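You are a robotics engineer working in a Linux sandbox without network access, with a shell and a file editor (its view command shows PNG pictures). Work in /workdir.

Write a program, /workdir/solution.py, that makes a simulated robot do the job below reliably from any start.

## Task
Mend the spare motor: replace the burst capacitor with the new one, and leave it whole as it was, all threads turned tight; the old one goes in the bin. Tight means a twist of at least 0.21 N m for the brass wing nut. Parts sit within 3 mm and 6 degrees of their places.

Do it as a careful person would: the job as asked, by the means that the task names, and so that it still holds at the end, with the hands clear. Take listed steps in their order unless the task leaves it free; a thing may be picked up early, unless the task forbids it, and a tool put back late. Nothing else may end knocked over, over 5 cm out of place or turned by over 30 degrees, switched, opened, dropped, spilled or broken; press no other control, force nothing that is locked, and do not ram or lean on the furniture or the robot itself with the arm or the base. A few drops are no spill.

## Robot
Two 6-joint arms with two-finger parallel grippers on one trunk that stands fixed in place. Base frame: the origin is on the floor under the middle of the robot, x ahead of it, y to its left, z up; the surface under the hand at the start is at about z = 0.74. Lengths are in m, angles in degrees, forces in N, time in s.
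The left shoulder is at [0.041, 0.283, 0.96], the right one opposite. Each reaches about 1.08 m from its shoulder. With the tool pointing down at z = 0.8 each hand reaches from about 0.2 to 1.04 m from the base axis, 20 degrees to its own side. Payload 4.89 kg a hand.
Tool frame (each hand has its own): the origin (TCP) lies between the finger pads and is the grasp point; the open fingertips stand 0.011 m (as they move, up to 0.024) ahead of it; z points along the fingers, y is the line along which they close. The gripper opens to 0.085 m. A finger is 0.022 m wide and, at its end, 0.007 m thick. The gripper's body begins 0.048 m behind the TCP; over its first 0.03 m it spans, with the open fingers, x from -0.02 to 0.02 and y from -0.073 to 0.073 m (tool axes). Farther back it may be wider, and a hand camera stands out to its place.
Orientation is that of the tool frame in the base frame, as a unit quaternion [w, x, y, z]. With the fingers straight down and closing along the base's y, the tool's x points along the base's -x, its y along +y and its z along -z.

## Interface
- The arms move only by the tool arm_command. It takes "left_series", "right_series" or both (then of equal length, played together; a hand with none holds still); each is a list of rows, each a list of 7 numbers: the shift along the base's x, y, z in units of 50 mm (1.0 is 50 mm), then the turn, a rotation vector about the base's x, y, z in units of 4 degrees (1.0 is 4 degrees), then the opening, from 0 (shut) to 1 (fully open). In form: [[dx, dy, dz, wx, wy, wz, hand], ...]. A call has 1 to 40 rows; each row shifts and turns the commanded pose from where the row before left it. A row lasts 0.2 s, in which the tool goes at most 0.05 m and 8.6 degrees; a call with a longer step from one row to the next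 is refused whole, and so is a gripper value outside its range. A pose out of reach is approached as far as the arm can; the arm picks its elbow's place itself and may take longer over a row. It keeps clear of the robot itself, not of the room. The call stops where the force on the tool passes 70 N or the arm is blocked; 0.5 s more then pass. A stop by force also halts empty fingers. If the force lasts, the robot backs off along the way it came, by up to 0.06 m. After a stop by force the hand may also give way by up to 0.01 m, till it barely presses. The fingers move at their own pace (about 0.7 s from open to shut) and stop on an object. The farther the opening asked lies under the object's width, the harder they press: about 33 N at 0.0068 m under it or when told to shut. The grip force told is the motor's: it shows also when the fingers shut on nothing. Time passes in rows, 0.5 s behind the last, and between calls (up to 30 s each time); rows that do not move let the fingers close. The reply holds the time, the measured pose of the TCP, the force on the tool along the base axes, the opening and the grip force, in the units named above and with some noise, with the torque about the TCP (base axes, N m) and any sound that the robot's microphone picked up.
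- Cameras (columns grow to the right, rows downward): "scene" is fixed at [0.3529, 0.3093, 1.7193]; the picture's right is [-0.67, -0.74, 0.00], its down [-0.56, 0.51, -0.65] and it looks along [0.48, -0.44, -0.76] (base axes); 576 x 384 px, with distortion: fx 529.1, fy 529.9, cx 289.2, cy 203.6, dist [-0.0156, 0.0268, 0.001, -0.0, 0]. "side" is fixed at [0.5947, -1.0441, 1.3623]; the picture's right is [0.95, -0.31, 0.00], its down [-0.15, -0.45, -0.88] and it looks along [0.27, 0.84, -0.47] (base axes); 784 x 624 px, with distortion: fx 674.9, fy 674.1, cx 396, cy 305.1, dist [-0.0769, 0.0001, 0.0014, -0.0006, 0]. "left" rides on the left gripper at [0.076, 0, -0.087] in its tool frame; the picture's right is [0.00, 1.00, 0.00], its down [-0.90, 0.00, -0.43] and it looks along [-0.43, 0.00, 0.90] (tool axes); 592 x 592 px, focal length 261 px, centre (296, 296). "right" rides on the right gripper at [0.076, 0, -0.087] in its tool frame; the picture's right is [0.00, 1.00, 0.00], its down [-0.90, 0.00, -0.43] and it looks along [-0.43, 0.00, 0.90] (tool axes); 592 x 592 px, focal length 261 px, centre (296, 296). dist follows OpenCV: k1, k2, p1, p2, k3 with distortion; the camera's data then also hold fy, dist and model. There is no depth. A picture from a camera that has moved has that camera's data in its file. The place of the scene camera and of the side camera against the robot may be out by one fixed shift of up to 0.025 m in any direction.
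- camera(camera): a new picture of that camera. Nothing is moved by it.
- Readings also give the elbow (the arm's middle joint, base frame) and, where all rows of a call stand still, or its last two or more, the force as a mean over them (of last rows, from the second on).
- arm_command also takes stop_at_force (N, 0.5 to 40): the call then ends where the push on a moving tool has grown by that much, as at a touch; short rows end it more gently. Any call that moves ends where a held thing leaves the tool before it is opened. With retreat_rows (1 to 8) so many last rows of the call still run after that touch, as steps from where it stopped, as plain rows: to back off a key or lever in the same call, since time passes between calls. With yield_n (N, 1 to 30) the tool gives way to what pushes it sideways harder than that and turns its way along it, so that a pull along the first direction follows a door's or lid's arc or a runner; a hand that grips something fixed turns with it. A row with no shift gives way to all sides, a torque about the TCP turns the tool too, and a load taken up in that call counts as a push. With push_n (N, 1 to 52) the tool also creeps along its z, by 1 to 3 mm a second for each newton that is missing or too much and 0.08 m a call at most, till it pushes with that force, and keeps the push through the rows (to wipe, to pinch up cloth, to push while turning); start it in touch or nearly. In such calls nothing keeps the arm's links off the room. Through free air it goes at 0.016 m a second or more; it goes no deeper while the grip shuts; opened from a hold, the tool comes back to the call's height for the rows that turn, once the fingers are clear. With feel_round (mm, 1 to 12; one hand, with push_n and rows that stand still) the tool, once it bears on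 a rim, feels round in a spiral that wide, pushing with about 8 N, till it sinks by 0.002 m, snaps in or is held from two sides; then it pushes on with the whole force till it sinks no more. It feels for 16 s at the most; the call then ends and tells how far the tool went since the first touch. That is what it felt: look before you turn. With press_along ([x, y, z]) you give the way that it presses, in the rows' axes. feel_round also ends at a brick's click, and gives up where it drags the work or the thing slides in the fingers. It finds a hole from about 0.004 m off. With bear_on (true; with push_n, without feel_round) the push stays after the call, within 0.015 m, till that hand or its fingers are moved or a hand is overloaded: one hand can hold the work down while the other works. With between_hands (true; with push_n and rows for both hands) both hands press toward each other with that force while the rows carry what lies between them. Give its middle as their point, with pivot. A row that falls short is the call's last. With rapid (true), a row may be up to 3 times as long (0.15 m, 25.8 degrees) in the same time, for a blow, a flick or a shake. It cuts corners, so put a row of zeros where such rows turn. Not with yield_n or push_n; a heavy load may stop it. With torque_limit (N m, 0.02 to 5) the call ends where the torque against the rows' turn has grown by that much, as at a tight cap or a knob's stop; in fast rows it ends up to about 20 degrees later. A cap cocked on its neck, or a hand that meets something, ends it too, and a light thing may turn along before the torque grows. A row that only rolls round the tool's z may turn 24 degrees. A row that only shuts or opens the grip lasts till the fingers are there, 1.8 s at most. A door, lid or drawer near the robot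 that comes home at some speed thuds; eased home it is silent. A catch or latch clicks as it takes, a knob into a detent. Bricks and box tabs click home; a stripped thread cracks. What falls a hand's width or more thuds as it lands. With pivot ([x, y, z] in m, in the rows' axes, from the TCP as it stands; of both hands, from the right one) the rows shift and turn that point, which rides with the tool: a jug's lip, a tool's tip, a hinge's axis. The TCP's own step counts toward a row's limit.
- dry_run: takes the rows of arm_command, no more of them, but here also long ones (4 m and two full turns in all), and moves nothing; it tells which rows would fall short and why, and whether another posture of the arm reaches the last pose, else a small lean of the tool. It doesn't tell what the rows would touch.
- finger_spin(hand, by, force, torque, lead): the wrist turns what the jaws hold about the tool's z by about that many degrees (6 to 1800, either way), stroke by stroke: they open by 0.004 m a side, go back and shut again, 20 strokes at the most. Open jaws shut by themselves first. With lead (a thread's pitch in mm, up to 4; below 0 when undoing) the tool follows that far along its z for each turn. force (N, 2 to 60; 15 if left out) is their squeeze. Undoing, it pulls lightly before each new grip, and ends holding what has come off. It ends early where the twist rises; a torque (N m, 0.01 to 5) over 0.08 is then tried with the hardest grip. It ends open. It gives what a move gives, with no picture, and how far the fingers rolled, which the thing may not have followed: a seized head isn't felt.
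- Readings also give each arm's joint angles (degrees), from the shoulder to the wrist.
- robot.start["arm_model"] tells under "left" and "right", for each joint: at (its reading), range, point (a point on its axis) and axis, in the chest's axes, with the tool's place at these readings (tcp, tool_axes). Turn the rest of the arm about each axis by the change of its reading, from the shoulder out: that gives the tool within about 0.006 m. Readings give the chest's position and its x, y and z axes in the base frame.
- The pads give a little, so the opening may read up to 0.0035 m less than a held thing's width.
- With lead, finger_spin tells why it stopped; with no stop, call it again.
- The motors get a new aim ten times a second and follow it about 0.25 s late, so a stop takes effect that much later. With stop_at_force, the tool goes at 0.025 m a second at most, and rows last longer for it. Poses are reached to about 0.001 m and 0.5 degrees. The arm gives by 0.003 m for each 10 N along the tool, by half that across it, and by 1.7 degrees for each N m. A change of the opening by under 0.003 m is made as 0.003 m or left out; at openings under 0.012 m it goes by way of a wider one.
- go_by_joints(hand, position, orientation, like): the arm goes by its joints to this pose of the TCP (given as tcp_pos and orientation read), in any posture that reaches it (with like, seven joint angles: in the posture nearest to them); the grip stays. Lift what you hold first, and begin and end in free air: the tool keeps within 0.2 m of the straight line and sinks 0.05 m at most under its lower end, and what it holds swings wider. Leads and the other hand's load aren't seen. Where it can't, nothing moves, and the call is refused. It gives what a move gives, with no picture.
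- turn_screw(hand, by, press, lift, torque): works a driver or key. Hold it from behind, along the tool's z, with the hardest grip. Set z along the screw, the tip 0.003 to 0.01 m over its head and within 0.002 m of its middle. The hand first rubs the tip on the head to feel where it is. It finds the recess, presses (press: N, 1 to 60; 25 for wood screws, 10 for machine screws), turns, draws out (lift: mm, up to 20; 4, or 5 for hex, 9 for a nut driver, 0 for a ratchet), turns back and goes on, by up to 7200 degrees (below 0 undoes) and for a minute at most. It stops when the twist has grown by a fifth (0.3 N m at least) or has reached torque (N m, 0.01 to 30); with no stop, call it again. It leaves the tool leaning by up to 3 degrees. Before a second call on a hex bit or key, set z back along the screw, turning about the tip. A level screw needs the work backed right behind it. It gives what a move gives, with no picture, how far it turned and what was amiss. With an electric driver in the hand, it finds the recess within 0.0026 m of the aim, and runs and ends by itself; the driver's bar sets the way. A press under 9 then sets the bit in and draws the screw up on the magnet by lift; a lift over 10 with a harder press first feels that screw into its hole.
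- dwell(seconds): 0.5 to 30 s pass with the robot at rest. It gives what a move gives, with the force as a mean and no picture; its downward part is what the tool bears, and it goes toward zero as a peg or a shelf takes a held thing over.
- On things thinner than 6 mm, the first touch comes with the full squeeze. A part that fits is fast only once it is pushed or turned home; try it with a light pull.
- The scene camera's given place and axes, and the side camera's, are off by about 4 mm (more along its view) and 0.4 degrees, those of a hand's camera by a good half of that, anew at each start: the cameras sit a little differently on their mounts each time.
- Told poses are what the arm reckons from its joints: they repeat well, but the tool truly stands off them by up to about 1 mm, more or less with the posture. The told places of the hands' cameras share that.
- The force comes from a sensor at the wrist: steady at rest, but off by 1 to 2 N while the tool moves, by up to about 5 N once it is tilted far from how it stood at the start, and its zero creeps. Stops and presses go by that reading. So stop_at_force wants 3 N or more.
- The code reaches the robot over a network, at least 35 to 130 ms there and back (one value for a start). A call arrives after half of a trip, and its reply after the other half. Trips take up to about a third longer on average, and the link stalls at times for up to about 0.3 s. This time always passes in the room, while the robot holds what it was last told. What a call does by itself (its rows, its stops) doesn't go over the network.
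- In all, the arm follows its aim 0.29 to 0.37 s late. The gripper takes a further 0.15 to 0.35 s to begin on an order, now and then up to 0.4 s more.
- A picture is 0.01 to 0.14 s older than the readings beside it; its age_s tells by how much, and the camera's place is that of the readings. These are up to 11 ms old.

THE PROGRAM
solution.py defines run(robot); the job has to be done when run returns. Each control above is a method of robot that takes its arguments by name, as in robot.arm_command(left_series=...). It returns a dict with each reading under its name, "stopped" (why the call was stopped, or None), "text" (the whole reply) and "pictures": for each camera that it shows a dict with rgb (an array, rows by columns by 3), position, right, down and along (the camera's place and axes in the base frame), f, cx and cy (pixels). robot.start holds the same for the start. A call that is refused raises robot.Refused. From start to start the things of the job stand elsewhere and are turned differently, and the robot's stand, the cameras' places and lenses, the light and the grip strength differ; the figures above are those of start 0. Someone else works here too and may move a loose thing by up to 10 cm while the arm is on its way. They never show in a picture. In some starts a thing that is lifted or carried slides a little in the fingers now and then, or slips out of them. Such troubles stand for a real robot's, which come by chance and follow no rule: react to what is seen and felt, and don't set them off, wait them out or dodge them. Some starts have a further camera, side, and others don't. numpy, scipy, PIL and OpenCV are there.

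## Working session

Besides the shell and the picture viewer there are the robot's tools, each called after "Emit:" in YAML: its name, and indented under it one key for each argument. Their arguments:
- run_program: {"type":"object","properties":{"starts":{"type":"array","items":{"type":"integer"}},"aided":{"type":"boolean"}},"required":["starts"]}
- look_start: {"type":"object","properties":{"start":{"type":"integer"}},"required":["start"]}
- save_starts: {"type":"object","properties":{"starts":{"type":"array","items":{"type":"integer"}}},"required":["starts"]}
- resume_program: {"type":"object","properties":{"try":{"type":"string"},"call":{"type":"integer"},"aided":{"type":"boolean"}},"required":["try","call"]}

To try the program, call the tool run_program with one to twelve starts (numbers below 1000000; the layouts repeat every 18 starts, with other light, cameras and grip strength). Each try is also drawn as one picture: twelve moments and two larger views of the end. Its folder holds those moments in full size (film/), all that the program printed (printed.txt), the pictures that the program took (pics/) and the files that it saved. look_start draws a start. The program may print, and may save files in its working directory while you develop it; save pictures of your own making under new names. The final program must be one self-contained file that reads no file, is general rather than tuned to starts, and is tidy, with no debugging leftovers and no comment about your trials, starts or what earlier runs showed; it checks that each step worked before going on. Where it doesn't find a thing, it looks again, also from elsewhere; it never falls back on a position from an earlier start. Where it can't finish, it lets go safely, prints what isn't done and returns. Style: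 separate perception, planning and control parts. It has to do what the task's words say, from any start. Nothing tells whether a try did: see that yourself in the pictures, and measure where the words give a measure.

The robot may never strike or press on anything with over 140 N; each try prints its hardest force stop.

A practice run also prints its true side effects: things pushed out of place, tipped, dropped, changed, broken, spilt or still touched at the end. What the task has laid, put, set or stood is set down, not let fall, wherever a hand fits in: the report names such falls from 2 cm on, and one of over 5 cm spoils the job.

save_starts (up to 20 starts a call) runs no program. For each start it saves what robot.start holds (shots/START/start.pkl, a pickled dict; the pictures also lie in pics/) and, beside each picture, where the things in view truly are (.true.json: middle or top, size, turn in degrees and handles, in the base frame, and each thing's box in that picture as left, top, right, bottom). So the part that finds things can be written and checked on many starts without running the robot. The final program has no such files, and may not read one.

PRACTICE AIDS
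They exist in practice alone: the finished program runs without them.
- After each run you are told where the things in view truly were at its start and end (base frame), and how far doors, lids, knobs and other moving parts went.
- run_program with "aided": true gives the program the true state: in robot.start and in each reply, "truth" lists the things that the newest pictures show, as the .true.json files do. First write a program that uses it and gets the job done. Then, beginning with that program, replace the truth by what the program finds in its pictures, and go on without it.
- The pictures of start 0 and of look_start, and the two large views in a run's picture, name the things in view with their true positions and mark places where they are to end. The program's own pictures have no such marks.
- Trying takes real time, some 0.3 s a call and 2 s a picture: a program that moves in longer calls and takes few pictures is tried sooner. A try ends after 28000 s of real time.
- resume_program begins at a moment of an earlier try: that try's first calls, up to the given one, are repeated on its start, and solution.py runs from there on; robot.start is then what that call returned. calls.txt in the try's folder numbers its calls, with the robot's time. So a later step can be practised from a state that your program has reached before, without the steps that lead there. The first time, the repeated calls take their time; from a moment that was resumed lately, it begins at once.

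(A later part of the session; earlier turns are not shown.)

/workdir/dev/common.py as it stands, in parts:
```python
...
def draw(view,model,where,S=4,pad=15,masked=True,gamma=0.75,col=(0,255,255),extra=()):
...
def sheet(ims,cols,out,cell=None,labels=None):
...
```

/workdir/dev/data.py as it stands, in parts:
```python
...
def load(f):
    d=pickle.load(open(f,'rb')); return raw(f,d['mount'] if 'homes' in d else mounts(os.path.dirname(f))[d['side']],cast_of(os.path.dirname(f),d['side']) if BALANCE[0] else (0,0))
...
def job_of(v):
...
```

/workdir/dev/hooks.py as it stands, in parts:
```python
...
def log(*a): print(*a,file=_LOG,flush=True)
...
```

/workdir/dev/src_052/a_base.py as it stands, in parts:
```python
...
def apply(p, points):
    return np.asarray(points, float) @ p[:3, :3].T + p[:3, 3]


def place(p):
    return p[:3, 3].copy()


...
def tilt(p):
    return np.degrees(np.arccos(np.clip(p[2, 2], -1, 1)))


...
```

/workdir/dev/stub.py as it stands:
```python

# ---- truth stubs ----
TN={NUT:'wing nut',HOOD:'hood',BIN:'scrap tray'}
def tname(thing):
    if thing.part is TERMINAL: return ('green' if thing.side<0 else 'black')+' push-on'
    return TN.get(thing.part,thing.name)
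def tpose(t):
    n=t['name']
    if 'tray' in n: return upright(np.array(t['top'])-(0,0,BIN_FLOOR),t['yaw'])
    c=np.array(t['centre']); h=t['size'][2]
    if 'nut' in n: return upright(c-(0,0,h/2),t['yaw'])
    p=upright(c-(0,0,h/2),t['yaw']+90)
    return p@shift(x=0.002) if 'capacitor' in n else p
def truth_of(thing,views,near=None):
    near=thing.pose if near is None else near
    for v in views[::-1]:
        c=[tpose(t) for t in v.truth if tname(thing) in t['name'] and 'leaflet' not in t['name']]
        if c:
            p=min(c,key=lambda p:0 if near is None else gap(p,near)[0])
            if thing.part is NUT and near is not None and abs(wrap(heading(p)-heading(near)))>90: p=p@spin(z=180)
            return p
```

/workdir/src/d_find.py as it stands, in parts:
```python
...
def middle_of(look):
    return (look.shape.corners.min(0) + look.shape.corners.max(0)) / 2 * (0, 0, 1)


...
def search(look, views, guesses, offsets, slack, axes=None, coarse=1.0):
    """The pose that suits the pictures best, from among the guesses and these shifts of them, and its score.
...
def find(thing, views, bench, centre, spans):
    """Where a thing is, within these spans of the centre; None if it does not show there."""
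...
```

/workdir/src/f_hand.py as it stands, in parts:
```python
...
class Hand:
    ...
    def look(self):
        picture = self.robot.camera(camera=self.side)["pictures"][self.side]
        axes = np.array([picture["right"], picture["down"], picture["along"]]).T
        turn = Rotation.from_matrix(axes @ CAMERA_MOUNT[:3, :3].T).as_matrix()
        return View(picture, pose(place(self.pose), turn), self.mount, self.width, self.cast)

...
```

```bash
cd /workdir && cat > dev/t60.py <<'EOF'
import glob,re,sys
for f in sorted(glob.glob('/workdir/runs/0[45]*/log.txt')):
    L=open(f).read().split('\n'); run=f.split('/')[-2]
    for i,l in enumerate(L):
        if 'TROUBLE' in l and 'capacitor slipped' in l:
            d=[x for x in L[max(0,i-6):i] if 'DROP' in x]
            p=[x for x in L[i-3:i] if ' p=[' in x][-1]
            m=re.search(r' p=\[([^]]*)\]',p); h=re.search(r'h=([-0-9.]+)',p)
            nm=l.split()[2]
            fs=[x for x in L[i+1:i+60] if x.startswith('  find '+nm) and 'None' not in x][:1]
            print(run,'FORCED' if d else 'real  ',nm,m.group(1),h and h.group(1),'|',(d[0].split('unit frame')[1] if d else ''),fs and re.sub(r'\[0\..*s ','',fs[0].split('capacitor')[1]))
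EOF
python dev/t60.py | cut -c1-200; grep -n "carry_height" dev/src_05*/a_base.py | head
```

```text
041_start6 FORCED burst 754.8 -50.8 895.  46.6 |  [-0.  0. 71.]  (0.015, 0.015) [755.3 -50.3 763.1] y-0.0 t0 ERR [ 0.3 -0.3 -0.9] -0.0
041_start6 FORCED new 622.3 -84.2 905.7 57.4 |  [-132.  -34.   81.]  (0.015, 0.015) [623.8 -83.7 738.9] y-1.3 t0 ERR [-0.   0.4 -1.1] 36.7
041_start7 FORCED burst 815.1 180.5 900.3 51.9 |  [ 10. 279.  76.] []
041_start8 FORCED burst  755.4 -101.2  988.3 140.0 |  [  1.  -1. 164.] []
041_start9 FORCED burst 625.3 -50.3 911.  62.3 |  [-130.   -1.   86.]  (0.13, 0.13) [ 545.5 -131.1  761.9] y44.3 t89 ERR [6.7 2.8 2.7] 3.3
046_start200 real   burst 754.8  -0.6 880.5 31.3 |   (0.015, 0.015) [754.1  -0.5 763.7] y-0.4 t1 ERR [-0.4 -0.4 -0.3] -0.4
047_start204 real   burst 639.1 -10.9 911.5 63.8 |   (0.13, 0.13) [ 667.4 -124.9  760.2] y149.1 t89 
047_start206 real   new 648.7 -63.3 907.7 58.9 |   (0.015, 0.015) [662.7 -41.6 739.3] y-1.7 t0 ERR [ 0.3  0.3 -0.7] -47.7
047_start210 real   new  840.2 -395.4  906.1 57.4 |   (0.13, 0.13) [ 863.7 -443.7  740.2] y0.6 t0 ERR [-0.4  0.7  0.2] 12.6
047_start213 real   new  838.2 -249.5  906.1 58.1 |   (0.13, 0.13) [ 871.6 -304.9  764. ] y-54.1 t91 ERR [-2.4  0.7  0.6] 4.9
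050_start0 FORCED burst 878.  194.3 910.5 62.1 |  [ 25. 293.  86.]  (0.13, 0.13) [885.4 184.7 783.6] y-17.5 t109 ERR [  1.7   1.  -20.7] -78.5
050_start0 FORCED new 854.3 -99.3 925.8 77.3 |  [ -1.   1. 101.]  (0.015, 0.015) [861.3 -88.3 744.4] y97.9 t16 ERR [-52.7  56.3  -6.5] 141.9
050_start1 FORCED burst 790.6 -98.7 909.8 61.1 |  [-64.  -1.  85.]  (0.3, 0.55) [672.5 366.7 758.1] y-157.2 t72 ERR [-108.   480.8  753. ] 169.8
050_start2 FORCED burst 707.7  85.2 931.3 81.1 |  [-48.  86. 105.]  (0.3, 0.55) [ 850.5 -234.4  766.4] y162.7 t92 ERR [ 147.1 -441.9    3.3] -165.3
050_start4 FORCED burst 839.2 278.3 909.9 61.2 |  [ 84. 330.  85.]  (0.13, 0.13) [846.3 283.6 783. ] y77.0 t100 ERR [  2.8   1.  -15.5] 39.0
050_start4 FORCED new 640.9 -70.1 927.9 78.5 |  [-114.  -19.  102.]  (0.13, 0.13) [615.9 -49.1 762.9] y131.2 t90 ERR [-0.3  1.2  2.9] 168.2
050_start5 FORCED burst 872.  204.1 950.8 101.8 |  [ 67. 204. 126.]  (0.13, 0.13) [869.2 199.8 759.6] y-32.6 t85 ERR [-1.9 -0.  -4.1] -10.6
050_start6 FORCED burst 680.7  -2.5 910.8 62.4 |  [-74.  47.  86.]  (0.13, 0.13) [616.1  -1.8 739.2] y-7.1 t0 ERR [-0.   0.2 -0.8] 2.9
050_start6 real   new  617.7 -154.7  906.3 58.2 |  []
052_start228 FORCED new  830.1 -420.7  879.6 31.6 |  [ -25. -271.   56.]  (0.015, 0.015) [ 828.8 -422.   740.1] y-12.9 t0 ERR [ 0.2 -0.2  0.1] 11.1
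052_start228 FORCED new  855.1 -149.8  903.8 55.3 |  [-0. -0. 79.]  (0.13, 0.13) [ 760.3 -195.   762.4] y-178.5 t91 ERR [-12.4  -1.3  -1.8] 173.5
052_start230 FORCED burst 852.  174.4 884.8 36.9 |  [ 48. 274.  61.]  (0.015, 0.015) [847.7 165.7 738.7] y102.5 t1 ERR [ 0.3 -0.2 -1.4] -1.5
052_start232 FORCED burst 728.    0.  886.4 37.3 |  [-77.   0.  61.]  (0.015, 0.015) [727.7   0.6 739.4] y0.9 t1 ERR [ 0.1  0.3 -0.6] 0.9
052_start232 FORCED burst 808.1 155.1 865.9 12.5 |  [-89.  30.  25.]  (0.13, 0.13) [796.6  75.9 779.5] y-86.8 t81 ERR [  62.1 -107.6    8.3] -79.8
052_start233 FORCED burst 840.  329.7 886.3 37.7 |  [-16. 280.  62.]  (0.015, 0.015) [839.4 329.3 742.6] y-0.6 t1 ERR [ 0.2 -0.6 -1.4] -0.6
052_start233 FORCED new 766.7 -96.3 874.1 25.1 |  [ -87. -145.   49.]  (0.015, 0.015) [767.1 -95.8 739.8] y-7.7 t0 ERR [-0.5 -0.1 -0.2] 5.3
052_start233 FORCED new 766.7  48.6 861.8 12.9 |  [-88.  -1.  37.]  (0.015, 0.015) [766.5  49.6 740.1] y1.3 t0 ERR [-0.4 -0.4  0.1] 0.3
052_start234 FORCED burst 793.  114.7 886.1 37.4 |  [-61. 213.  61.]  (0.015, 0.015) [802.6 111.9 739.7] y45.9 t5 ERR [ 3.  -0.5 -0.5] -1.1
052_start234 FORCED burst 865.  178.5 890.1 41.1 |  [ 10. 278.  65.]  (0.13, 0.13) [862.5 159.5 768.5] y21.2 t92 ERR [-3.3  0.9  0.3] 3.2
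052_start234 real   new 835.6 -99.  887.3 37.9 |   (0.13, 0.13) [775.6 -44.9 760.8] y-167.3 t88 ERR [-7.4 -2.1  2.1] 0.7
052_start234 FORCED new 776.7 -99.7 885.6 36.4 |  [-78.   0.  60.]  (0.015, 0.015) [776.7 -99.4 740.3] y0.2 t0 ERR [-0.2  0.6  0.3] -0.8
052_start235 FORCED burst 766.9 -19.5 857.1 6.8 |  [-87.  77.  30.]  (0.015, 0.015) [767.5 -21.9 740.8] y10.8 t0 ERR [-0.3  0.5  0.8] -4.2
052_start235 FORCED burst 796.8  67.2 862.1 12.7 |  [-59. 167.  37.]  (0.13, 0.13) [697.1 131.1 763.7] y-29.4 t90 ERR [ 6.7 -2.5  3.7] 3.6
052_start236 FORCED burst 667.1 166.6 886.6 37.7 |  [-88. 166.  62.]  (0.015, 0.015) [666.8 168.  739.4] y2.1 t1 ERR [ 0.2  0.5 -0.6] 2.1
052_start236 FORCED burst 667.2 166.6 865.  16.1 |  [-88. 167.  40.]  (0.015, 0.015) [666.9 168.2 739.3] y1.6 t1 ERR [ 0.3  0.6 -0.7] 2.6
052_start236 FORCED new 755.7   1.  903.7 55.0 |  [ 0.  1. 79.] []
052_start237 FORCED burst  677.7 -149.9  885.4 37.0 |  [-77.  -0.  61.]  (0.015, 0.015) [ 671.4 -149.9  739.2] y-2.6 t0 ERR [-0.2  0.3 -0.8] 0.4
052_start237 FORCED burst 666.8 -15.8 885.4 36.3 |  [-89. 134.  60.]  (0.015, 0.015) [665.4 -15.4 739.1] y0.7 t1 ERR [-0.1  0.3 -0.9] 0.7
052_start237 real   new  755.5 -149.6  860.  -2.8 |   (0.015, 0.015) [ 742.9 -115.1  749.7] y-11.5 t4 ERR [15.9 -9.9 -6.4] -33.5
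053_start238 FORCED new  755.2 -249.2  886.  37.3 |  [   0. -199.   61.]  (0.13, 0.13) [ 820.5 -293.9  763.9] y-108.1 t91 ERR [-0.8  3.6  0. ] -7.1
053_start238 FORCED new 688.4 -50.4 891.8 42.7 |  [-66.  -0.  67.]  (0.13, 0.13) [ 666.4 -124.8  761.9] y162.2 t89 ERR [ 1.6  1.5 -0.2] -26.8
053_start239 FORCED burst 705.4  23.3 867.3 19.2 |  [-99.  23.  43.]  (0.015, 0.015) [705.1  22.8 738.7] y-0.0 t1 ERR [-0.3 -0.3 -1.3] -0.0
053_start239 real   burst 704.4  71.6 866.8 18.8 |   (0.13, 0.13) [705.1  20.1 739. ] y-3.0 t1 ERR [ 0.4 -1.9 -1. ] -4.0
053_start239 FORCED new 715.7  -0.6 867.2 18.7 |  [-89.  -0.  43.]  (0.015, 0.015) [715.2  -0.7 738.7] y5.4 t0 ERR [-0.5  0.2 -1.3] -2.6
053_start239 FORCED new 805.    0.5 886.3 38.5 |  [-90.  -1.  19.]  (0.13, 0.13) [657.5  -8.9 761.5] y-0.3 t89 ERR [-2.7  0.2 -1. ] 8.7
053_start240 FORCED burst 655.2 -49.4 866.8 18.4 |  [-100.    0.   42.]  (0.015, 0.015) [653.6 -50.9 738.2] y-0.8 t1 ERR [-0.9 -0.4 -1.8] -0.8
053_start240 FORCED new 754.4 -49.9 891.4 43.4 |  [-0.  0. 67.]  (0.015, 0.015) [754.1 -49.9 762.8] y2.3 t0 ERR [-0.6 -0.  -1.2] 2.3
053_start242 FORCED burst 615.5  88.4 867.4 18.4 |  [-139.  189.   42.]  (0.015, 0.015) [615.2  90.4 738.3] y2.0 t1 ERR [-0.3  0.7 -1.7] 2.0
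053_start242 FORCED new 654.5 -80.9 867.9 18.6 |  [-101.   20.   43.]  (0.015, 0.015) [654.4 -80.8 739.7] y10.5 t0 ERR [-0.4 -0.5 -0.3] -4.5
053_start242 FORCED new 655.2 -81.5 867.5 18.8 |  [-100.   20.   43.]  (0.015, 0.015) [654.7 -81.3 739.4] y9.7 t0 ERR [-0.  -0.  -0.6] -5.3
053_start243 FORCED burst 655.1  55.1 885.4 36.8 |  [-100.  106.   61.]  (0.13, 0.13) [646.9  23.7 765. ] y-89.1 t94 ERR [ 2.3 -1.4  1.3] -179.1
053_start243 FORCED new  654.3 -129.8  867.4 18.7 |  [-100.  -80.   43.]  (0.015, 0.015) [ 653.7 -129.9  739.3] y-39.8 t0 ERR [-0.6 -0.5 -0.7] -2.8
053_start243 FORCED new 710.3 -50.4 891.  42.3 |  [-44.  -0.  66.]  (0.13, 0.13) [636.7 -54.6 768.3] y-169.7 t94 ERR [-2.3 -0.5  2.6] -174.7
054_start245 real   new 759.   23.8 869.3 19.1 |   (0.13, 0.13) [723.4  47.3 764.1] y114.7 t90 ERR [-1.4 -0.3  3.8] 168.7
054_start247 real   new  653.3 -104.3  866.9 19.0 |   (0.13, 0.13) [ 659.9 -155.6  781.3] y-26.6 t90 ERR [-3.  -1.5 -1.6] -29.6
054_start248 real   burst 790.8 129.4 891.4 42.7 |   (0.015, 0.015) [770.6 119.3 738.5] y1.1 t1 ERR [-0.1  0.6 -1.5] 4.1
054_start248 real   burst 777.1 124.1 887.1 38.2 |   (0.015, 0.015) [750.3 106.6 735.7] y-144.7 t7 ERR [ 2.9  0.5 -4.6] 115.3
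054_start248 real   burst 682.6 -41.  866.5 17.7 |   (0.13, 0.13) [ 672.8 -115.7  738.1] y142.4 t5 ERR [ 0.7 -3.4 -2. ] -2.6
054_start253 real   new  744.5 -242.1  867.7 19.4 |   (0.13, 0.13) [ 739.7 -300.9  739. ] y-92.2 t1 ERR [-0.3  0.7 -1. ] -0.2
056_start245 real   new 783.   17.  893.4 43.1 |   (0.015, 0.015) [764.   20.9 741. ] y-4.7 t0 ERR [ 0.1 -0.9  1. ] 66.3
057_start265 FORCED burst 767.8 265.6 892.2 42.9 |  [ 13. 314.  67.]  (0.015, 0.015) [766.8 263.9 745.7] y-174.6 t1 ERR [-0.8  0.5  1.7] -174.6
057_start265 FORCED new 755.2 -49.4 889.3 40.4 |  [ -64. -228.   20.]  (0.015, 0.015) [745.4 -63.4 756.5] y-129.7 t6 ERR [105.3 -36.6  42.3] -131.7
057_start266 FORCED burst 863.9 162.4 886.2 36.7 |  [ 59. 261.  61.]  (0.015, 0.015) [862.8 159.8 743.8] y-179.8 t1 ERR [-0.4 -0.6 -0.2] -179.8
057_start266 FORCED new  705.1 -154.2  868.5 18.5 |  [-99. -54.  42.]  (0.015, 0.015) [ 706.1 -154.3  740.9] y-4.8 t0 ERR [0.6 0.4 0.9] 43.2
057_start266 FORCED new  705.3 -122.9  868.5 19.0 |  [-100.  -24.   43.]  (0.015, 0.015) [ 705.3 -123.5  740.4] y-12.5 t0 ERR [0.3 0.4 0.4] 7.5
057_start267 FORCED burst 790.1 184.4 891.6 42.7 |  [-65. 235.  67.]  (0.13, 0.13) [775.8 165.6 762.8] y-164.9 t92 ERR [ 1.5 -1.9  1.1] 139.1
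057_start267 FORCED burst 833.5 192.5 891.6 42.6 |  [-21. 244.  67.]  (0.13, 0.13) [801.7 188.6 764.5] y-152.8 t92 ERR [ 1.9  3.1 -0.4] -18.8
057_start267 FORCED new 854.  -49.8 888.6 40.0 |  [ -82. -198.   61.]  (0.015, 0.015) [866.9 -45.9 764. ] y-0.6 t17 ERR [119.2  21.3  47.8] -2.6
057_start268 FORCED burst 704.6 164.5 867.  19.1 |  [-100.  165.   43.]  (0.015, 0.015) [697.4 166.4 739.7] y15.5 t0 ERR [-0.3  0.4 -0.3] -7.5
057_start268 FORCED burst 765.7 212.9 867.  18.6 |  [-40. 213.  43.]  (0.015, 0.015) [765.3 213.5 739.3] y11.0 t0 ERR [-0.5 -0.2 -0.7] -5.0
057_start268 FORCED new 701.9 -29.9 866.9 19.0 |  [-103.  -30.   43.]  (0.015, 0.015) [736.3  -3.4 735.7] y127.7 t18 ERR [ -3.4 -28.7  19.4] 42.7
057_start268 FORCED new 703.9  28.9 868.  19.5 |  [-102.   29.   44.]  (0.015, 0.015) [703.9  29.1 740. ] y3.6 t0 ERR [ 0.3 -0.  -0. ] 77.6
057_start269 FORCED burst 764.1 247.3 885.4 37.2 |  [-92. 198.  61.]  (0.015, 0.015) [763.1 247.9 738.4] y0.5 t0 ERR [-0.5 -0.2 -1.6] 0.5
057_start269 FORCED burst 823.6 313.8 890.4 41.7 |  [-33. 264.  66.]  (0.015, 0.015) [799.8 318.3 787.7] y5.7 t90 ERR [-49.  -41.3  21.4] -61.3
057_start269 FORCED new  818.6 -190.5  867.9 19.5 |  [ -34. -239.   43.]  (0.13, 0.13) [ 809.6 -179.9  762.8] y104.7 t89 ERR [0.2 1.6 3.2] 166.7
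057_start269 FORCED new 733.2  50.4 867.8 19.1 |  [-122.    1.   43.]  (0.015, 0.015) [732.9  50.1 739.4] y-0.4 t0 ERR [-0.6 -0.5 -0.6] 44.6
057_start270 FORCED burst 754.6  42.5 867.6 19.1 |  [-100.  143.   43.]  (0.13, 0.13) [738.9  50.5 761. ] y148.1 t89 ERR [-0.9  1.9  2. ] 170.1
057_start270 FORCED burst 859.1 152.4 892.2 43.1 |  [  4. 253.  67.]  (0.13, 0.13) [896.6 171.3 760.5] y14.9 t47 ERR [ 1.  -0.7  2.1] 121.9
057_start270 FORCED new  755.  -267.2  868.3 19.8 |  [-100. -166.   44.]  (0.015, 0.015) [ 755.5 -267.5  739.6] y-3.4 t0 ERR [-0.  -0.2 -0.4] 34.6
057_start270 FORCED new  755.1 -171.4  867.5 19.3 |  [-100.  -71.   43.]  (0.13, 0.13) [ 830.9 -324.5  868.3] y-68.0 t148 ERR [157.9  40.4  67.1] 146.0
057_start271 FORCED burst 754.6  78.  886.3 37.2 |  [-99. 176.  61.]  (0.13, 0.13) [739.9  62.  763.1] y-147.0 t91 ERR [ 0.7 -1.8  1.9] 169.0
057_start271 real   burst 761.9 -22.2 868.9 19.2 |   (0.13, 0.13) [ 737.  -107.4  739.3] y135.7 t10 ERR [ 0.2 -6.6 -1.4] -0.3
057_start271 FORCED new  739.2 -296.   868.3 19.1 |  [-115. -196.   43.]  (0.13, 0.13) [ 827.2 -320.2  823.6] y-106.8 t89 ERR [ 322.8 -212.4  803.9] -18.8
057_start272 FORCED burst 655.1 119.6 873.3 25.2 |  [-100.  119.   49.]  (0.13, 0.13) [660.9 151.8 763. ] y-0.4 t91 ERR [-1.1 -2.2 -0.4] -39.4
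057_start272 FORCED burst 747.3 211.3 891.1 42.6 |  [ -7. 211.  67.]  (0.015, 0.015) [746.6 212.2 738.8] y-166.2 t1 ERR [-1.   0.9 -1.2] -77.2
057_start272 FORCED new  654.1 -174.8  866.9 18.8 |  [-101. -175.   43.]  (0.015, 0.015) [ 653.8 -174.7  739.4] y4.3 t1 ERR [ 0.3 -0.3 -0.6] -23.7
057_start272 FORCED new 665.4  -0.2 891.7 42.9 |  [-90.  -1.  67.]  (0.015, 0.015) [662.9  -1.1 753.3] y4.0 t43 ERR [-0.1  0.2 -1.7] 1.0
057_start273 FORCED burst  688.4 -150.8  892.  43.3 |  [-66.  -0.  67.]  (0.13, 0.13) [ 623.7 -190.   759.8] y-176.8 t88 ERR [-1.5 -2.5  0. ] 179.2
057_start273 FORCED burst  661.  -331.5  867.3 18.2 |  [ -94. -181.   42.]  (0.015, 0.015) [ 677.3 -262.6  772. ] y-85.7 t112 ERR [  0.7 -12.7  -7.3] 18.3
057_start273 FORCED new  714.1 -173.2  891.  41.9 |  [-41. -23.  66.]  (0.015, 0.015) [ 743.8 -147.3  775.6] y-136.4 t19 ERR [125.5  34.6  61. ] -147.4
057_start274 FORCED burst 655.4  -6.7 868.1 19.2 |  [-99.  44.  43.]  (0.015, 0.015) [655.2  -5.8 738.7] y0.9 t1 ERR [ 0.6 -0.2 -1.3] 0.9
057_start274 FORCED burst 796.6 214.9 891.1 42.4 |  [-43. 133.  43.]  (0.13, 0.13) [757.2 173.7 740.1] y2.3 t0 ERR [0.2 0.1 0.1] -2.7
057_start274 FORCED new  655.5 -145.9  868.1 19.2 |  [-100.  -94.   43.]  (0.13, 0.13) [ 741.9 -122.7  777.9] y77.4 t94 ERR [  61.8 -136.4  751.6] 82.4
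dev/src_052/a_base.py:136:    It is carried at least carry_height over the table.
dev/src_052/a_base.py:141:                 carry_height=0.02):
dev/src_052/a_base.py:145:        self.pinches, self.bite, self.steady, self.carry_height = pinches, bite, steady, carry_height
dev/src_052/a_base.py:172:                 pinches=[(0, 0, 0.065)], bite=0.011, steady=10, carry_height=0.04)
```

```bash
cd /workdir && cat src/b_fit.py; cat dev/common.py; cat dev/t43.py
```

```text
# ======================================================================================
# Perception: pictures, shapes, and fitting the one to the other
# ======================================================================================

CAMERA_MOUNT = pose((0.0756, 0, -0.087)) @ spin(y=-25.5) @ spin(z=90)


def finger_tip(opening):
    """How far the fingertips stand ahead of the TCP; they draw back as the jaws open."""
    return np.interp(opening, [0, 0.02, 0.04, 0.06, 0.085], [0.024, 0.0237, 0.022, 0.0185, 0.011])


def corners(low, high):
    return np.array(list(itertools.product(*zip(low, high))), float)


def sample(image, pixels):
    """The image's values at an array of pixel positions."""
    flat = np.clip(pixels, -9, 9999).astype(np.float32).reshape(-1, 2)
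    width = int(np.sqrt(len(flat))) + 1
    rows = np.zeros((width * width, 2), np.float32)
    rows[:len(flat)] = flat
    values = cv2.remap(image, rows.reshape(width, width, 2), None, cv2.INTER_LINEAR, borderMode=cv2.BORDER_REPLICATE)
    return values.reshape((-1,) + image.shape[2:])[:len(flat)].reshape(pixels.shape[:-1] + image.shape[2:])


class View:
    """A hand camera's picture, with the poses that the hand and the camera had, and its colour cast taken out."""

    def __init__(self, picture, tool, mount, opening, cast):
        self.rgb = np.ascontiguousarray(np.asarray(picture["rgb"])[:, :, :3])
        self.focal = picture["f"]
        self.centre = np.array([picture["cx"], picture["cy"]]) - 0.5
        self.size = np.array(self.rgb.shape[1::-1])
        self.tool, self.camera, self.opening = tool, tool @ mount, opening
        self.eye = place(self.camera)
        self.clear = np.pad(np.ones(self.size[::-1] - 4, np.float32), 2)
        self._mask_gripper()
        red, self.level, blue = cv2.split(np.log(cv2.GaussianBlur(self.rgb.astype(np.float32), (0, 0), 0.6) + 8))
        self.red, self.blue = red - self.level - float(cast[0]), blue - self.level - float(cast[1])
        self._maps = {}

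    def project(self, points):
        local = (np.asarray(points) - self.eye) @ self.camera[:3, :3]
        return local[..., :2] / np.maximum(local[..., 2:], 0.005) * self.focal + self.centre

    def shows(self, pixels):
        """1 where a pixel lies in the picture and is not masked, else 0."""
        return sample(self.clear, pixels)

    def likeness(self, pixels, colour):
        """From 0 to 1, how well the picture has that colour there."""
        if colour not in self._maps:
            self._maps[colour] = np.clip(0.5 + colour(self.red, self.blue, self.level) / 0.12, 0, 1)
        return sample(self._maps[colour], pixels)

    def contrast(self, pixels, normals, blur):
        """The squared colour gradient across the given direction, less that along it."""
        if blur not in self._maps:
            smooth = cv2.GaussianBlur(np.log(self.rgb.astype(np.float32) + 25), (0, 0), blur)
            du, dv = (cv2.Scharr(smooth, cv2.CV_32F, *d) / 32 for d in ((1, 0), (0, 1)))
            self._maps[blur] = np.dstack([(du * du - dv * dv).mean(2), 2 * (du * dv).mean(2)])
        tensor = sample(self._maps[blur], pixels)
        nu, nv = normals[..., 0], normals[..., 1]
        return np.maximum(tensor[..., 0] * (nu * nu - nv * nv) + tensor[..., 1] * 2 * nu * nv, 0)

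    def mask(self, points):
        """Leave out what is hidden by a convex body with these corners."""
        pixels = np.clip(self.project(points), -2000, 2000)
        cv2.fillConvexPoly(self.clear, cv2.convexHull(np.rint(pixels).astype(np.int32)), 0)

    def _mask_gripper(self):
        half, tip = self.opening / 2, finger_tip(self.opening)
        blocks = [corners((-0.02, -0.038, -0.085), (0.036, 0.038, -0.058))]
        for side in (-1, 1):
            pad = corners((-0.0115, side * (half - 0.0003), tip - 0.038), (0.0115, side * (half + 0.008), tip))
            back = corners((-0.008, side * (half + 0.007), tip - 0.038), (0.008, side * (half + 0.015), tip - 0.004))
            joint = corners((-0.006, side * half, tip - 0.05), (0.02, side * (half + 0.03), tip - 0.036))
            root = corners((-0.006, side * 0.02, -0.085), (0.02, side * 0.075, -0.062))
            blocks += [pad, back, np.vstack([joint, root])]
        for block in blocks:
            self.mask(apply(self.tool, block))


def line(a, b, step):
    """Edge points between two ends: rows of a point and a direction."""
    a, b = np.array(a, float), np.array(b, float)
    length = np.linalg.norm(b - a)
    count = max(round(length / step), 1)
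    along = (np.arange(count)[:, None] + 0.5) / count
    return np.hstack([a + along * (b - a), np.tile((b - a) / length, (count, 1))])


def circle(radius, z, x=0.0, y=0.0, sides=32):
    angle = np.linspace(0, 2 * np.pi, sides, endpoint=False)
    return np.c_[x + radius * np.cos(angle), y + radius * np.sin(angle), np.full(sides, z)]


def lathe(*profile, **options):
    """The corners of a round body, from (radius, height) pairs."""
    return np.vstack([circle(radius, z, **options) for radius, z in profile])


def bevelled(low, high, bevel):
    """The corners of a box whose edges are cut off."""
    return np.vstack([corners(low + inset, high - inset) for inset in bevel * (1 - np.eye(3))])


def loop(points):
    return list(zip(points, np.roll(points, -1, 0)))


class Solid:
    """A convex body, given by its corners."""

    def __init__(self, points, step):
        hull = ConvexHull(points)
        self.planes = np.unique(hull.equations.round(7), axis=0)
        rows = []
        for face, neighbours in enumerate(hull.neighbors):
            for k, other in enumerate(neighbours):
                normals = hull.equations[[face, other], :3]
                if face < other and normals[0] @ normals[1] < 0.9999:
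                    edge = line(*hull.points[np.delete(hull.simplices[face], k)], step)
                    rows.append(np.hstack([edge, np.tile(normals.ravel(), (len(edge), 1))]))
        self.edges, self.first, self.second = np.split(np.vstack(rows), [6, 9], axis=1)
        self.sharp = (self.first * self.second).sum(1) < 0.5

    def edges_from(self, eye):
        """Its outline and the sharp edges that face the eye."""
        first, second = (((eye - self.edges[:, :3]) * normal).sum(1) > 0 for normal in (self.first, self.second))
        return self.edges[(first != second) | (first & self.sharp)]

    def hides(self, points, eye):
        outside = points @ self.planes[:, :3].T + self.planes[:, 3] + 0.1 * MM
        nearing = -(eye - points) @ self.planes[:, :3].T
        cuts = outside / np.where(np.abs(nearing) < 1e-12, 1e-12, nearing)
        return np.where(nearing >= 0, cuts, 0).max(1).clip(0) < np.where(nearing < 0, cuts, 1).min(1)


class Shape:
    """How a part looks: convex solids, lines drawn on them, and points that show its colour.

    All sizes are given in mm; step is the spacing of the points along the edges.
    """

    def __init__(self, solids, marks=(), core=(), step=1.5):
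        self.solids = [Solid(np.array(points) * MM, step * MM) for points in solids]
        self.corners = np.vstack([np.zeros((0, 3)), *solids]) * MM
        self.marks = np.vstack([np.zeros((0, 6))] + [line(*np.array(ends) * MM, step * MM) for ends in marks])
        self.core = np.array(core, float).reshape(-1, 3) * MM

    def edges_from(self, eye):
        edges = np.vstack([self.marks] + [solid.edges_from(eye) for solid in self.solids])
        for solid in self.solids:
            edges = edges[~solid.hides(edges[:, :3], eye)]
        return edges


def edge_pixels(view, edges, where):
    """Pixels and unit normals of edge points, for one pose or a stack of poses."""
    axes = np.swapaxes(where[..., :3, :3], -1, -2)
    points = edges[:, :3] @ axes + where[..., None, :3, 3]
    pixels = view.project(points)
    along = view.project(points + 0.1 * MM * edges[:, 3:] @ axes) - pixels
    along /= np.linalg.norm(along, axis=-1, keepdims=True) + 1e-9
    return pixels, np.stack([-along[..., 1], along[..., 0]], -1)


def edge_strength(contrast, blur):
    """From 0 on a plain surface to 1 on a clear edge."""
    return contrast / (contrast + (0.045 / (blur + 0.4)) ** 2)


def nearest_edges(view, pixels, normals, spread, blur=0.7):
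    """For each of a shape's edge points: how far across it the picture's edge lies, and how surely."""
    offsets = np.arange(-np.ceil(2 * spread) - 1, np.ceil(2 * spread) + 1.1, 0.5)
    contrast = view.contrast(pixels[:, None] + offsets[:, None] * normals[:, None], normals[:, None], blur)
    before, here, after = np.sqrt(contrast[:, :-2]), np.sqrt(contrast[:, 1:-1]), np.sqrt(contrast[:, 2:])
    peak = (here >= before) & (here > after)
    across = offsets[1:-1] + peak * 0.25 * (after - before) / np.maximum(2 * here - before - after, 1e-9)
    weight = peak * edge_strength(contrast[:, 1:-1], blur) * np.exp(-0.5 * (across / spread) ** 2)
    total = weight.sum(1)
    return (weight * across).sum(1) / (total + 1e-9), np.minimum(total, 1)


def fit_edges(shape, views, guess, slack, frame=None, reach=2.0, masked=True):
    """Pull a pose onto the pictures' edges. Returns it, and the share of the edges that were found.

    slack is how far it is expected to be off along and about the axes of the frame (its own, if
    none is given), and reach how many pixels that makes.
    """
    frame = guess if frame is None else frame
    slack = np.array(slack, float)
    free = np.flatnonzero(slack)

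    def moved(change):
        return frame @ shift(*change[:3]) @ spin(*change[3:]) @ inverse(frame) @ guess

    change, found = np.zeros(6), 0.0
    for spread in [*np.geomspace(reach, 0.8, 7), 0.8, 0.8]:
        where = moved(change)
        probes = np.array([moved(change + 0.01 * slack * (np.arange(6) == k)) for k in free])
        normal, right = np.eye(len(free)), -change[free] / slack[free]
        hits = []
        for view in views:
            edges = shape.edges_from(apply(inverse(where), view.eye))
            if masked:
                edges = edges[view.shows(edge_pixels(view, edges, where)[0]) > 0.9]
            if len(edges) < 5:
                continue
            pixels, normals = edge_pixels(view, edges, where)
            miss, trust = nearest_edges(view, pixels, normals, spread)
            slopes = 100 * ((edge_pixels(view, edges, probes)[0] - pixels) * normals).sum(-1)
            normal += (slopes * trust) @ slopes.T
            right += (slopes * trust) @ miss
            hits.append(trust)
        if not hits:
            return guess, 0.0
        change[free] += np.linalg.solve(normal, right) * slack[free]
        found = float(np.concatenate(hits).mean())
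    return moved(change), found


def grid(spans, step):
    """Offsets in three directions, up to these spans."""
    axes = [np.arange(-round(span / step), round(span / step) + 1) * step for span in spans]
    return np.stack(np.meshgrid(*axes, indexing="ij"), -1).reshape(-1, 3)


def edge_match(shape, views, where, offsets, blur, masked=True):
    """How well the shape lies on the pictures' edges, shifted by each of the offsets."""
    middle = shift(*offsets.mean(0)) @ where
    total, count, whole = np.zeros(len(offsets)), np.zeros(len(offsets)), 0
    for view in views:
        edges = shape.edges_from(apply(inverse(middle), view.eye))
        edges = edges[::len(edges) // 120 + 1]
        normals = edge_pixels(view, edges, middle)[1]
        pixels = view.project(apply(where, edges[:, :3]) + offsets[:, None])
        shown = view.shows(pixels) if masked else np.ones(pixels.shape[:2])
        total += (edge_strength(view.contrast(pixels, normals, blur), blur / 3) * shown).sum(1)
        count += shown.sum(1)
        whole = max(whole, len(edges))
    return total / (count + 0.1 * whole + 1)


def colour_match(shape, colour, views, where, offsets):
    """How much of the shape has the colour in the pictures, shifted by each of the offsets."""
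    points = apply(where, shape.core) + offsets[:, None]
    total, count = np.zeros(len(offsets)), np.zeros(len(offsets))
    for view in views:
        pixels = view.project(points)
        shown = view.shows(pixels)
        total += (view.likeness(pixels, colour) * shown).sum(1)
        count += shown.sum(1)
    return total / np.maximum(count, 0.4 * len(shape.core))
import sys,pickle,glob,os,json,time
for _f in sorted(glob.glob('/workdir/src/[a-y]_*.py')): exec(compile(open(_f).read(),_f,'exec'))
np.set_printoptions(suppress=True,precision=2,linewidth=200)
def cam_pose(p): return pose(p['position'],np.array([p['right'],p['down'],p['along']]).T)
def draw(view,model,where,S=4,pad=15,masked=True,gamma=0.75,col=(0,255,255),extra=()):
    e=model.edges_from(apply(inverse(where),view.eye)); px,n=edge_pixels(view,e,where)
    ok=view.shows(px)>0.9 if masked else np.ones(len(px),bool)
    inb=((px>0)&(px<view.size)).all(1)
    if not inb.any(): return np.zeros((50,50,3),np.uint8)
    lo=np.maximum(px[inb].min(0)-pad,0).astype(int); hi=np.minimum(px[inb].max(0)+pad,view.size).astype(int)
    im=(255*(view.rgb[lo[1]:hi[1],lo[0]:hi[0],::-1]/255.)**gamma).astype(np.uint8)
    im=cv2.resize(im,None,fx=S,fy=S,interpolation=cv2.INTER_CUBIC)
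    for p,o in zip(px,ok):
        q=(p-lo+0.5)*S
        cv2.circle(im,(int(q[0]),int(q[1])),1 if S>2.5 else 0,col if o else (255,0,255),-1)
    return im
def sheet(ims,cols,out,cell=None,labels=None):
    if cell:
        ims=[cv2.resize(i,None,fx=min(cell[0]/i.shape[1],cell[1]/i.shape[0]),fy=min(cell[0]/i.shape[1],cell[1]/i.shape[0]),interpolation=cv2.INTER_AREA) for i in ims]
    h=max(i.shape[0] for i in ims); w=max(i.shape[1] for i in ims); rows=(len(ims)+cols-1)//cols
    M=np.zeros((rows*h,cols*w,3),np.uint8)
    for k,i in enumerate(ims):
        M[k//cols*h:k//cols*h+i.shape[0],k%cols*w:k%cols*w+i.shape[1]]=i
        if labels: cv2.putText(M,str(labels[k]),(k%cols*w+3,k//cols*h+12),0,0.42,(255,255,0),1)
    cv2.imwrite('/workdir/v/'+out+'.png',M)
def vec(p): return np.r_[p[:3,3]*1000,Rotation.from_matrix(p[:3,:3]).as_rotvec(degrees=True)]
import os; os.environ['OMP_NUM_THREADS']='1'; os.environ['OPENBLAS_NUM_THREADS']='1'
exec(open('/workdir/dev/data.py').read()); cv2.setNumThreads(1)
from multiprocessing import Pool
cases=pickle.load(open('/workdir/dev/cases.pk','rb'))
_best=best_of
def one(c):
    f,g,name,centre,tl,dist=c; vs=[load(f),load(g)]; j=job_of(vs[0]); th=j.thing; th.astray=True
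    top=apply(th.pose,middle_of(th.look))+(0,0,0.4*th.part.blocks[0].high[2]); sp=0.015 if dist<0.02 else 0.13
    last=[None]
    def bo(r):
        r=list(r); last[0]=r; return _best(r)
    globals()['best_of']=bo; t0=time.time(); w=find(th,vs,j.bench,top,(sp,sp)); t=time.time()-t0
    err=None if w is None else np.linalg.norm(apply(w,(0,0,0.033 if 'hood' in name else 0.049))-centre)*1000
    ok=w is not None and err<14 and min(abs(tilt(w)-tl),abs(180-tilt(w)-tl) if "cap" in name and abs(tl-90)<24 else 99)<10
    return ok,f"{'ok ' if ok else 'BAD'} {f[14:-4][:17]} {name[:5]} tilt {tl} sp {sp} -> {None if w is None else (round(err),round(tilt(w)))} {[(round(float(s),2),round(tilt(p))) for p,s in last[0] if p is not None]} {t:.0f}s"
if __name__=='__main__':
    sel=[c for c in cases if len(sys.argv)<2 or any(k in c[0] or k==c[2][:3] for k in sys.argv[1:])]
    with Pool(2) as p: R=p.map(one,sel,1)
    for ok,l in R:
        if not ok or len(sel)<20: print(l)
    print(sum(r[0] for r in R),len(R)); open('/tmp/t43.txt','w').write('\n'.join(r[1] for r in R))
```

```bash
cd /workdir && cat > dev/t61.py <<'EOF'
# false positives in logs: draw them
exec(open('/workdir/dev/data.py').read())
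import re
ims=[];L=[];FP=[]
for f in sorted(glob.glob('/workdir/runs/057*/log.txt')):
    lines=open(f).read().split('\n'); looks=[]; n=0
    for l in lines:
        if l.startswith('  LOOK'): looks.append(l.split()[1])
        m=re.match(r'  find (\w+) capacitor \(([0-9.]+), [0-9.]+\) \[([^]]*)\] y(\S+) t(\d+) \[([0-9.]+).*ERR \[([^]]*)\]',l)
        if m and np.linalg.norm(np.array(m.group(7).split(),float))>25:
            FP.append((os.path.dirname(f),looks[-4:] if m.group(2)=='0.3' else looks[-2:],m.group(1),float(m.group(2)),np.array(m.group(3).split(),float),float(m.group(4)),int(m.group(5)),m.group(6),m.group(7)))
            print(f[14:26],looks[-1][:3],m.group(1),m.group(2),m.group(3),m.group(5),m.group(6),m.group(7))
pickle.dump(FP,open('/workdir/dev/fp.pk','wb'))
EOF
python dev/t61.py
```

```text
057_start265 043 new 0.015 745.4 -63.4 756.5 6 0.39 105.3 -36.6  42.3
057_start265 048 new 0.015 746.9 -91.3 847.  111 0.38 104.6 -24.4  67.2
057_start265 052 new 0.015 763.8 -45.5 757.2 15 0.4 110.7 -29.6  41.5
057_start265 057 new 0.015 760.  -58.6 765.  17 0.37 110.8 -24.4  48.9
057_start265 062 new 0.015 745.3 -59.6 759.  15 0.4 105.  -25.5  43.4
057_start265 067 new 0.015 745.8  -6.8 773.3 24 0.35 104.4  -4.3  55.2
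057_start265 072 new 0.015 745.6 -38.  762.7 1 0.38 104.1 -15.1  48.7
057_start267 085 new 0.015 866.9 -45.9 764.  17 0.37 119.2  21.3  47.8
057_start267 090 new 0.015 864.4 -49.5 748.1 8 0.39 122.8  25.9  33.7
057_start267 095 new 0.015 868.8 -46.4 759.1 18 0.36 120.4  21.7  42.8
057_start267 100 new 0.015 868.1 -46.2 747.3 18 0.38 119.7  21.3  31. 
057_start267 105 new 0.015 859.2 -59.  768.8 18 0.38 116.8  27.8  52.5
057_start267 110 new 0.015 865.8 -46.3 750.7 17 0.39 117.8  22.7  34.6
057_start267 115 new 0.015 864.8 -50.3 768.9 17 0.39 117.4  17.5  52.8
057_start268 061 new 0.015 736.3  -3.4 735.7 18 0.35  -3.4 -28.7  19.4
057_start269 044 burst 0.015 799.8 318.3 787.7 90 0.38 -49.  -41.3  21.4
057_start270 069 new 0.13  830.9 -324.5  868.3 148 0.48 157.9  40.4  67.1
057_start270 071 new 0.015  877.  -314.   759.2 88 0.34 184.6  16.7   0.4
057_start270 088 new 0.13  879.8 -464.6  776.5 108 0.37 185.1 -40.    1. 
057_start270 090 new 0.015  879.6 -463.9  762.5 93 0.39 184.8 -36.8   0.1
057_start270 107 new 0.015  879.7 -463.3  763.2 91 0.38 185.  -36.2   1.9
057_start270 124 new 0.015  878.9 -375.5  761.2 88 0.38 184.9 -44.9   2.5
057_start270 141 new 0.015  879.4 -463.1  764.2 91 0.37 184.8 -36.    2.7
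057_start270 158 new 0.015  879.6 -463.3  763.9 92 0.37 184.9 -36.2   2.1
057_start271 072 new 0.13  827.2 -320.2  823.6 89 0.44  322.8 -212.4  803.9
057_start271 074 new 0.015  842.7 -313.7  767.7 94 0.4  339.1 -205.8  744.5
057_start271 091 new 0.015  843.4 -313.9  769.3 93 0.4  339.2 -206.1  746.8
057_start271 108 new 0.015  843.  -402.4  764.2 89 0.41  339.1 -198.2  744.5
057_start271 125 new 0.015  843.1 -402.2  763.7 89 0.4  339.2 -197.9  744.1
057_start271 142 new 0.015  843.5 -314.5  766.5 91 0.41  339.2 -206.7  745.7
057_start271 159 new 0.015  843.2 -402.4  764.1 89 0.41  339.3 -198.2  744.3
057_start271 176 new 0.015  843.1 -402.1  763.5 89 0.4  339.2 -197.8  743.8
057_start273 059 burst 0.015  645.  -213.8  739.8 0 0.58 -23.3  80.3  26.8
057_start273 088 new 0.015  743.8 -147.3  775.6 19 0.35 125.5  34.6  61. 
057_start273 093 new 0.015  766.7 -147.2  765.1 18 0.4 140.   43.2  50.7
057_start273 098 new 0.015  756.7 -142.8  763.9 17 0.39 138.1  41.2  49.9
057_start273 103 new 0.015  762.9 -150.3  775.7 16 0.4 138.1  53.   61.7
057_start273 108 new 0.015  745.2 -152.1  761.6 3 0.38 133.2  42.2  49.5
057_start273 113 new 0.015  766.1 -150.5  762.6 17 0.39 140.6  51.9  48.5
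057_start273 118 new 0.015  745.2 -153.2  758.7 7 0.37 133.7  49.1  46.3
057_start274 063 new 0.13  741.9 -122.7  777.9 94 0.39   61.8 -136.4  751.6
057_start274 069 new 0.3 937.9 461.5 858.6 134 0.52 263.8 433.8 802. 
057_start274 075 new 0.3 939.5 464.1 855.8 134 0.5 264.8 436.5 799.2
057_start274 081 new 0.3 933.9 460.7 858.8 134 0.5 258.7 433.3 802.2
057_start274 087 new 0.3 950.6 492.1 829.2 131 0.51 286.2 462.8 774.4
057_start274 089 new 0.13 882.7 687.1 792.  7 0.5 203.3 619.2 816.6
057_start274 091 new 0.13 820.4 866.4 799.  29 0.42 145.2 781.7 817.9
057_start274 093 new 0.13 730.2 985.5 842.3 90 0.45  94.9 939.2 819.1
057_start274 095 new 0.13  683.  1177.1  742.8 2 0.37    1.7 1117.1  767.7
057_start274 101 new 0.3 927.  457.9 861.2 132 0.51 257.3 429.9 805.4
057_start274 107 new 0.3 936.6 463.9 856.  132 0.51 268.5 435.4 800.3
057_start274 117 new 0.3 766.1 -42.7 748.9 20 0.55   73.8 -116.2  771.1
057_start274 119 new 0.015 764.8 -48.1 769.8 16 0.36   72.9 -117.6  793. 
057_start274 124 new 0.015 757.7 -44.6 771.3 17 0.36   70.9 -119.3  794.2
057_start274 129 new 0.015 745.  -48.4 755.9 2 0.35   65.  -108.6  780.8
```

```bash
cd /workdir && cat > dev/t62.py <<'EOF'
exec(open('/workdir/dev/data.py').read())
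FP=pickle.load(open('/workdir/dev/fp.pk','rb'))
ims=[];L=[]
for k in (0,16,17,24,40,41):
    run,looks,name,sp,p,yaw,tl,sc,err=FP[k]
    vs=[load(f'{run}/v{n}.pkl') for n in looks]; j=job_of(vs[0]); th=j.by[name+' capacitor']; th.astray=True
    top=apply(th.pose,middle_of(th.look))+(0,0,0.4*th.part.blocks[0].high[2]) if sp<0.3 else place(j.bench.unit)
    w=find(th,vs,j.bench,top,(sp,sp) if sp<0.3 else (0.3,0.55))
    print(k,run,looks,None if w is None else (place(w),tilt(w)))
    if w is None: continue
    for v in (vs if sp<0.3 else vs[2:]):
        ims.append(draw(v,th.look.shape,w,S=2,pad=50)); L.append(f'{k} {v.name[4:18]}')
sheet(ims,4,'a',cell=(420,420),labels=L)
EOF
python dev/t62.py
```

```text
0 /workdir/runs/057_start265 ['042_r_seat_new-examine', '043_r_seat_new-examine'] (array([ 0.75, -0.06,  0.76]), np.float64(6.223030497607469))
16 /workdir/runs/057_start270 ['068_r_seat_new-examine', '069_r_seat_new-examine'] (array([ 0.83, -0.32,  0.87]), np.float64(148.11106203877364))
17 /workdir/runs/057_start270 ['070_r_seat_new-examine', '071_r_seat_new-examine'] (array([ 0.88, -0.31,  0.76]), np.float64(88.31445085653434))
24 /workdir/runs/057_start271 ['071_r_seat_new-examine', '072_r_seat_new-examine'] (array([ 0.83, -0.32,  0.82]), np.float64(89.28206415332352))
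40 /workdir/runs/057_start274 ['062_r_seat_new-examine', '063_r_seat_new-examine'] (array([ 0.74, -0.12,  0.78]), np.float64(93.61453182402101))
41 /workdir/runs/057_start274 ['066_r_seat_new-overview', '067_r_seat_new-overview', '068_l_seat_new-overview', '069_l_seat_new-overview'] (array([ 1.04, -0.52,  0.82]), np.float64(142.35773633385998))
```

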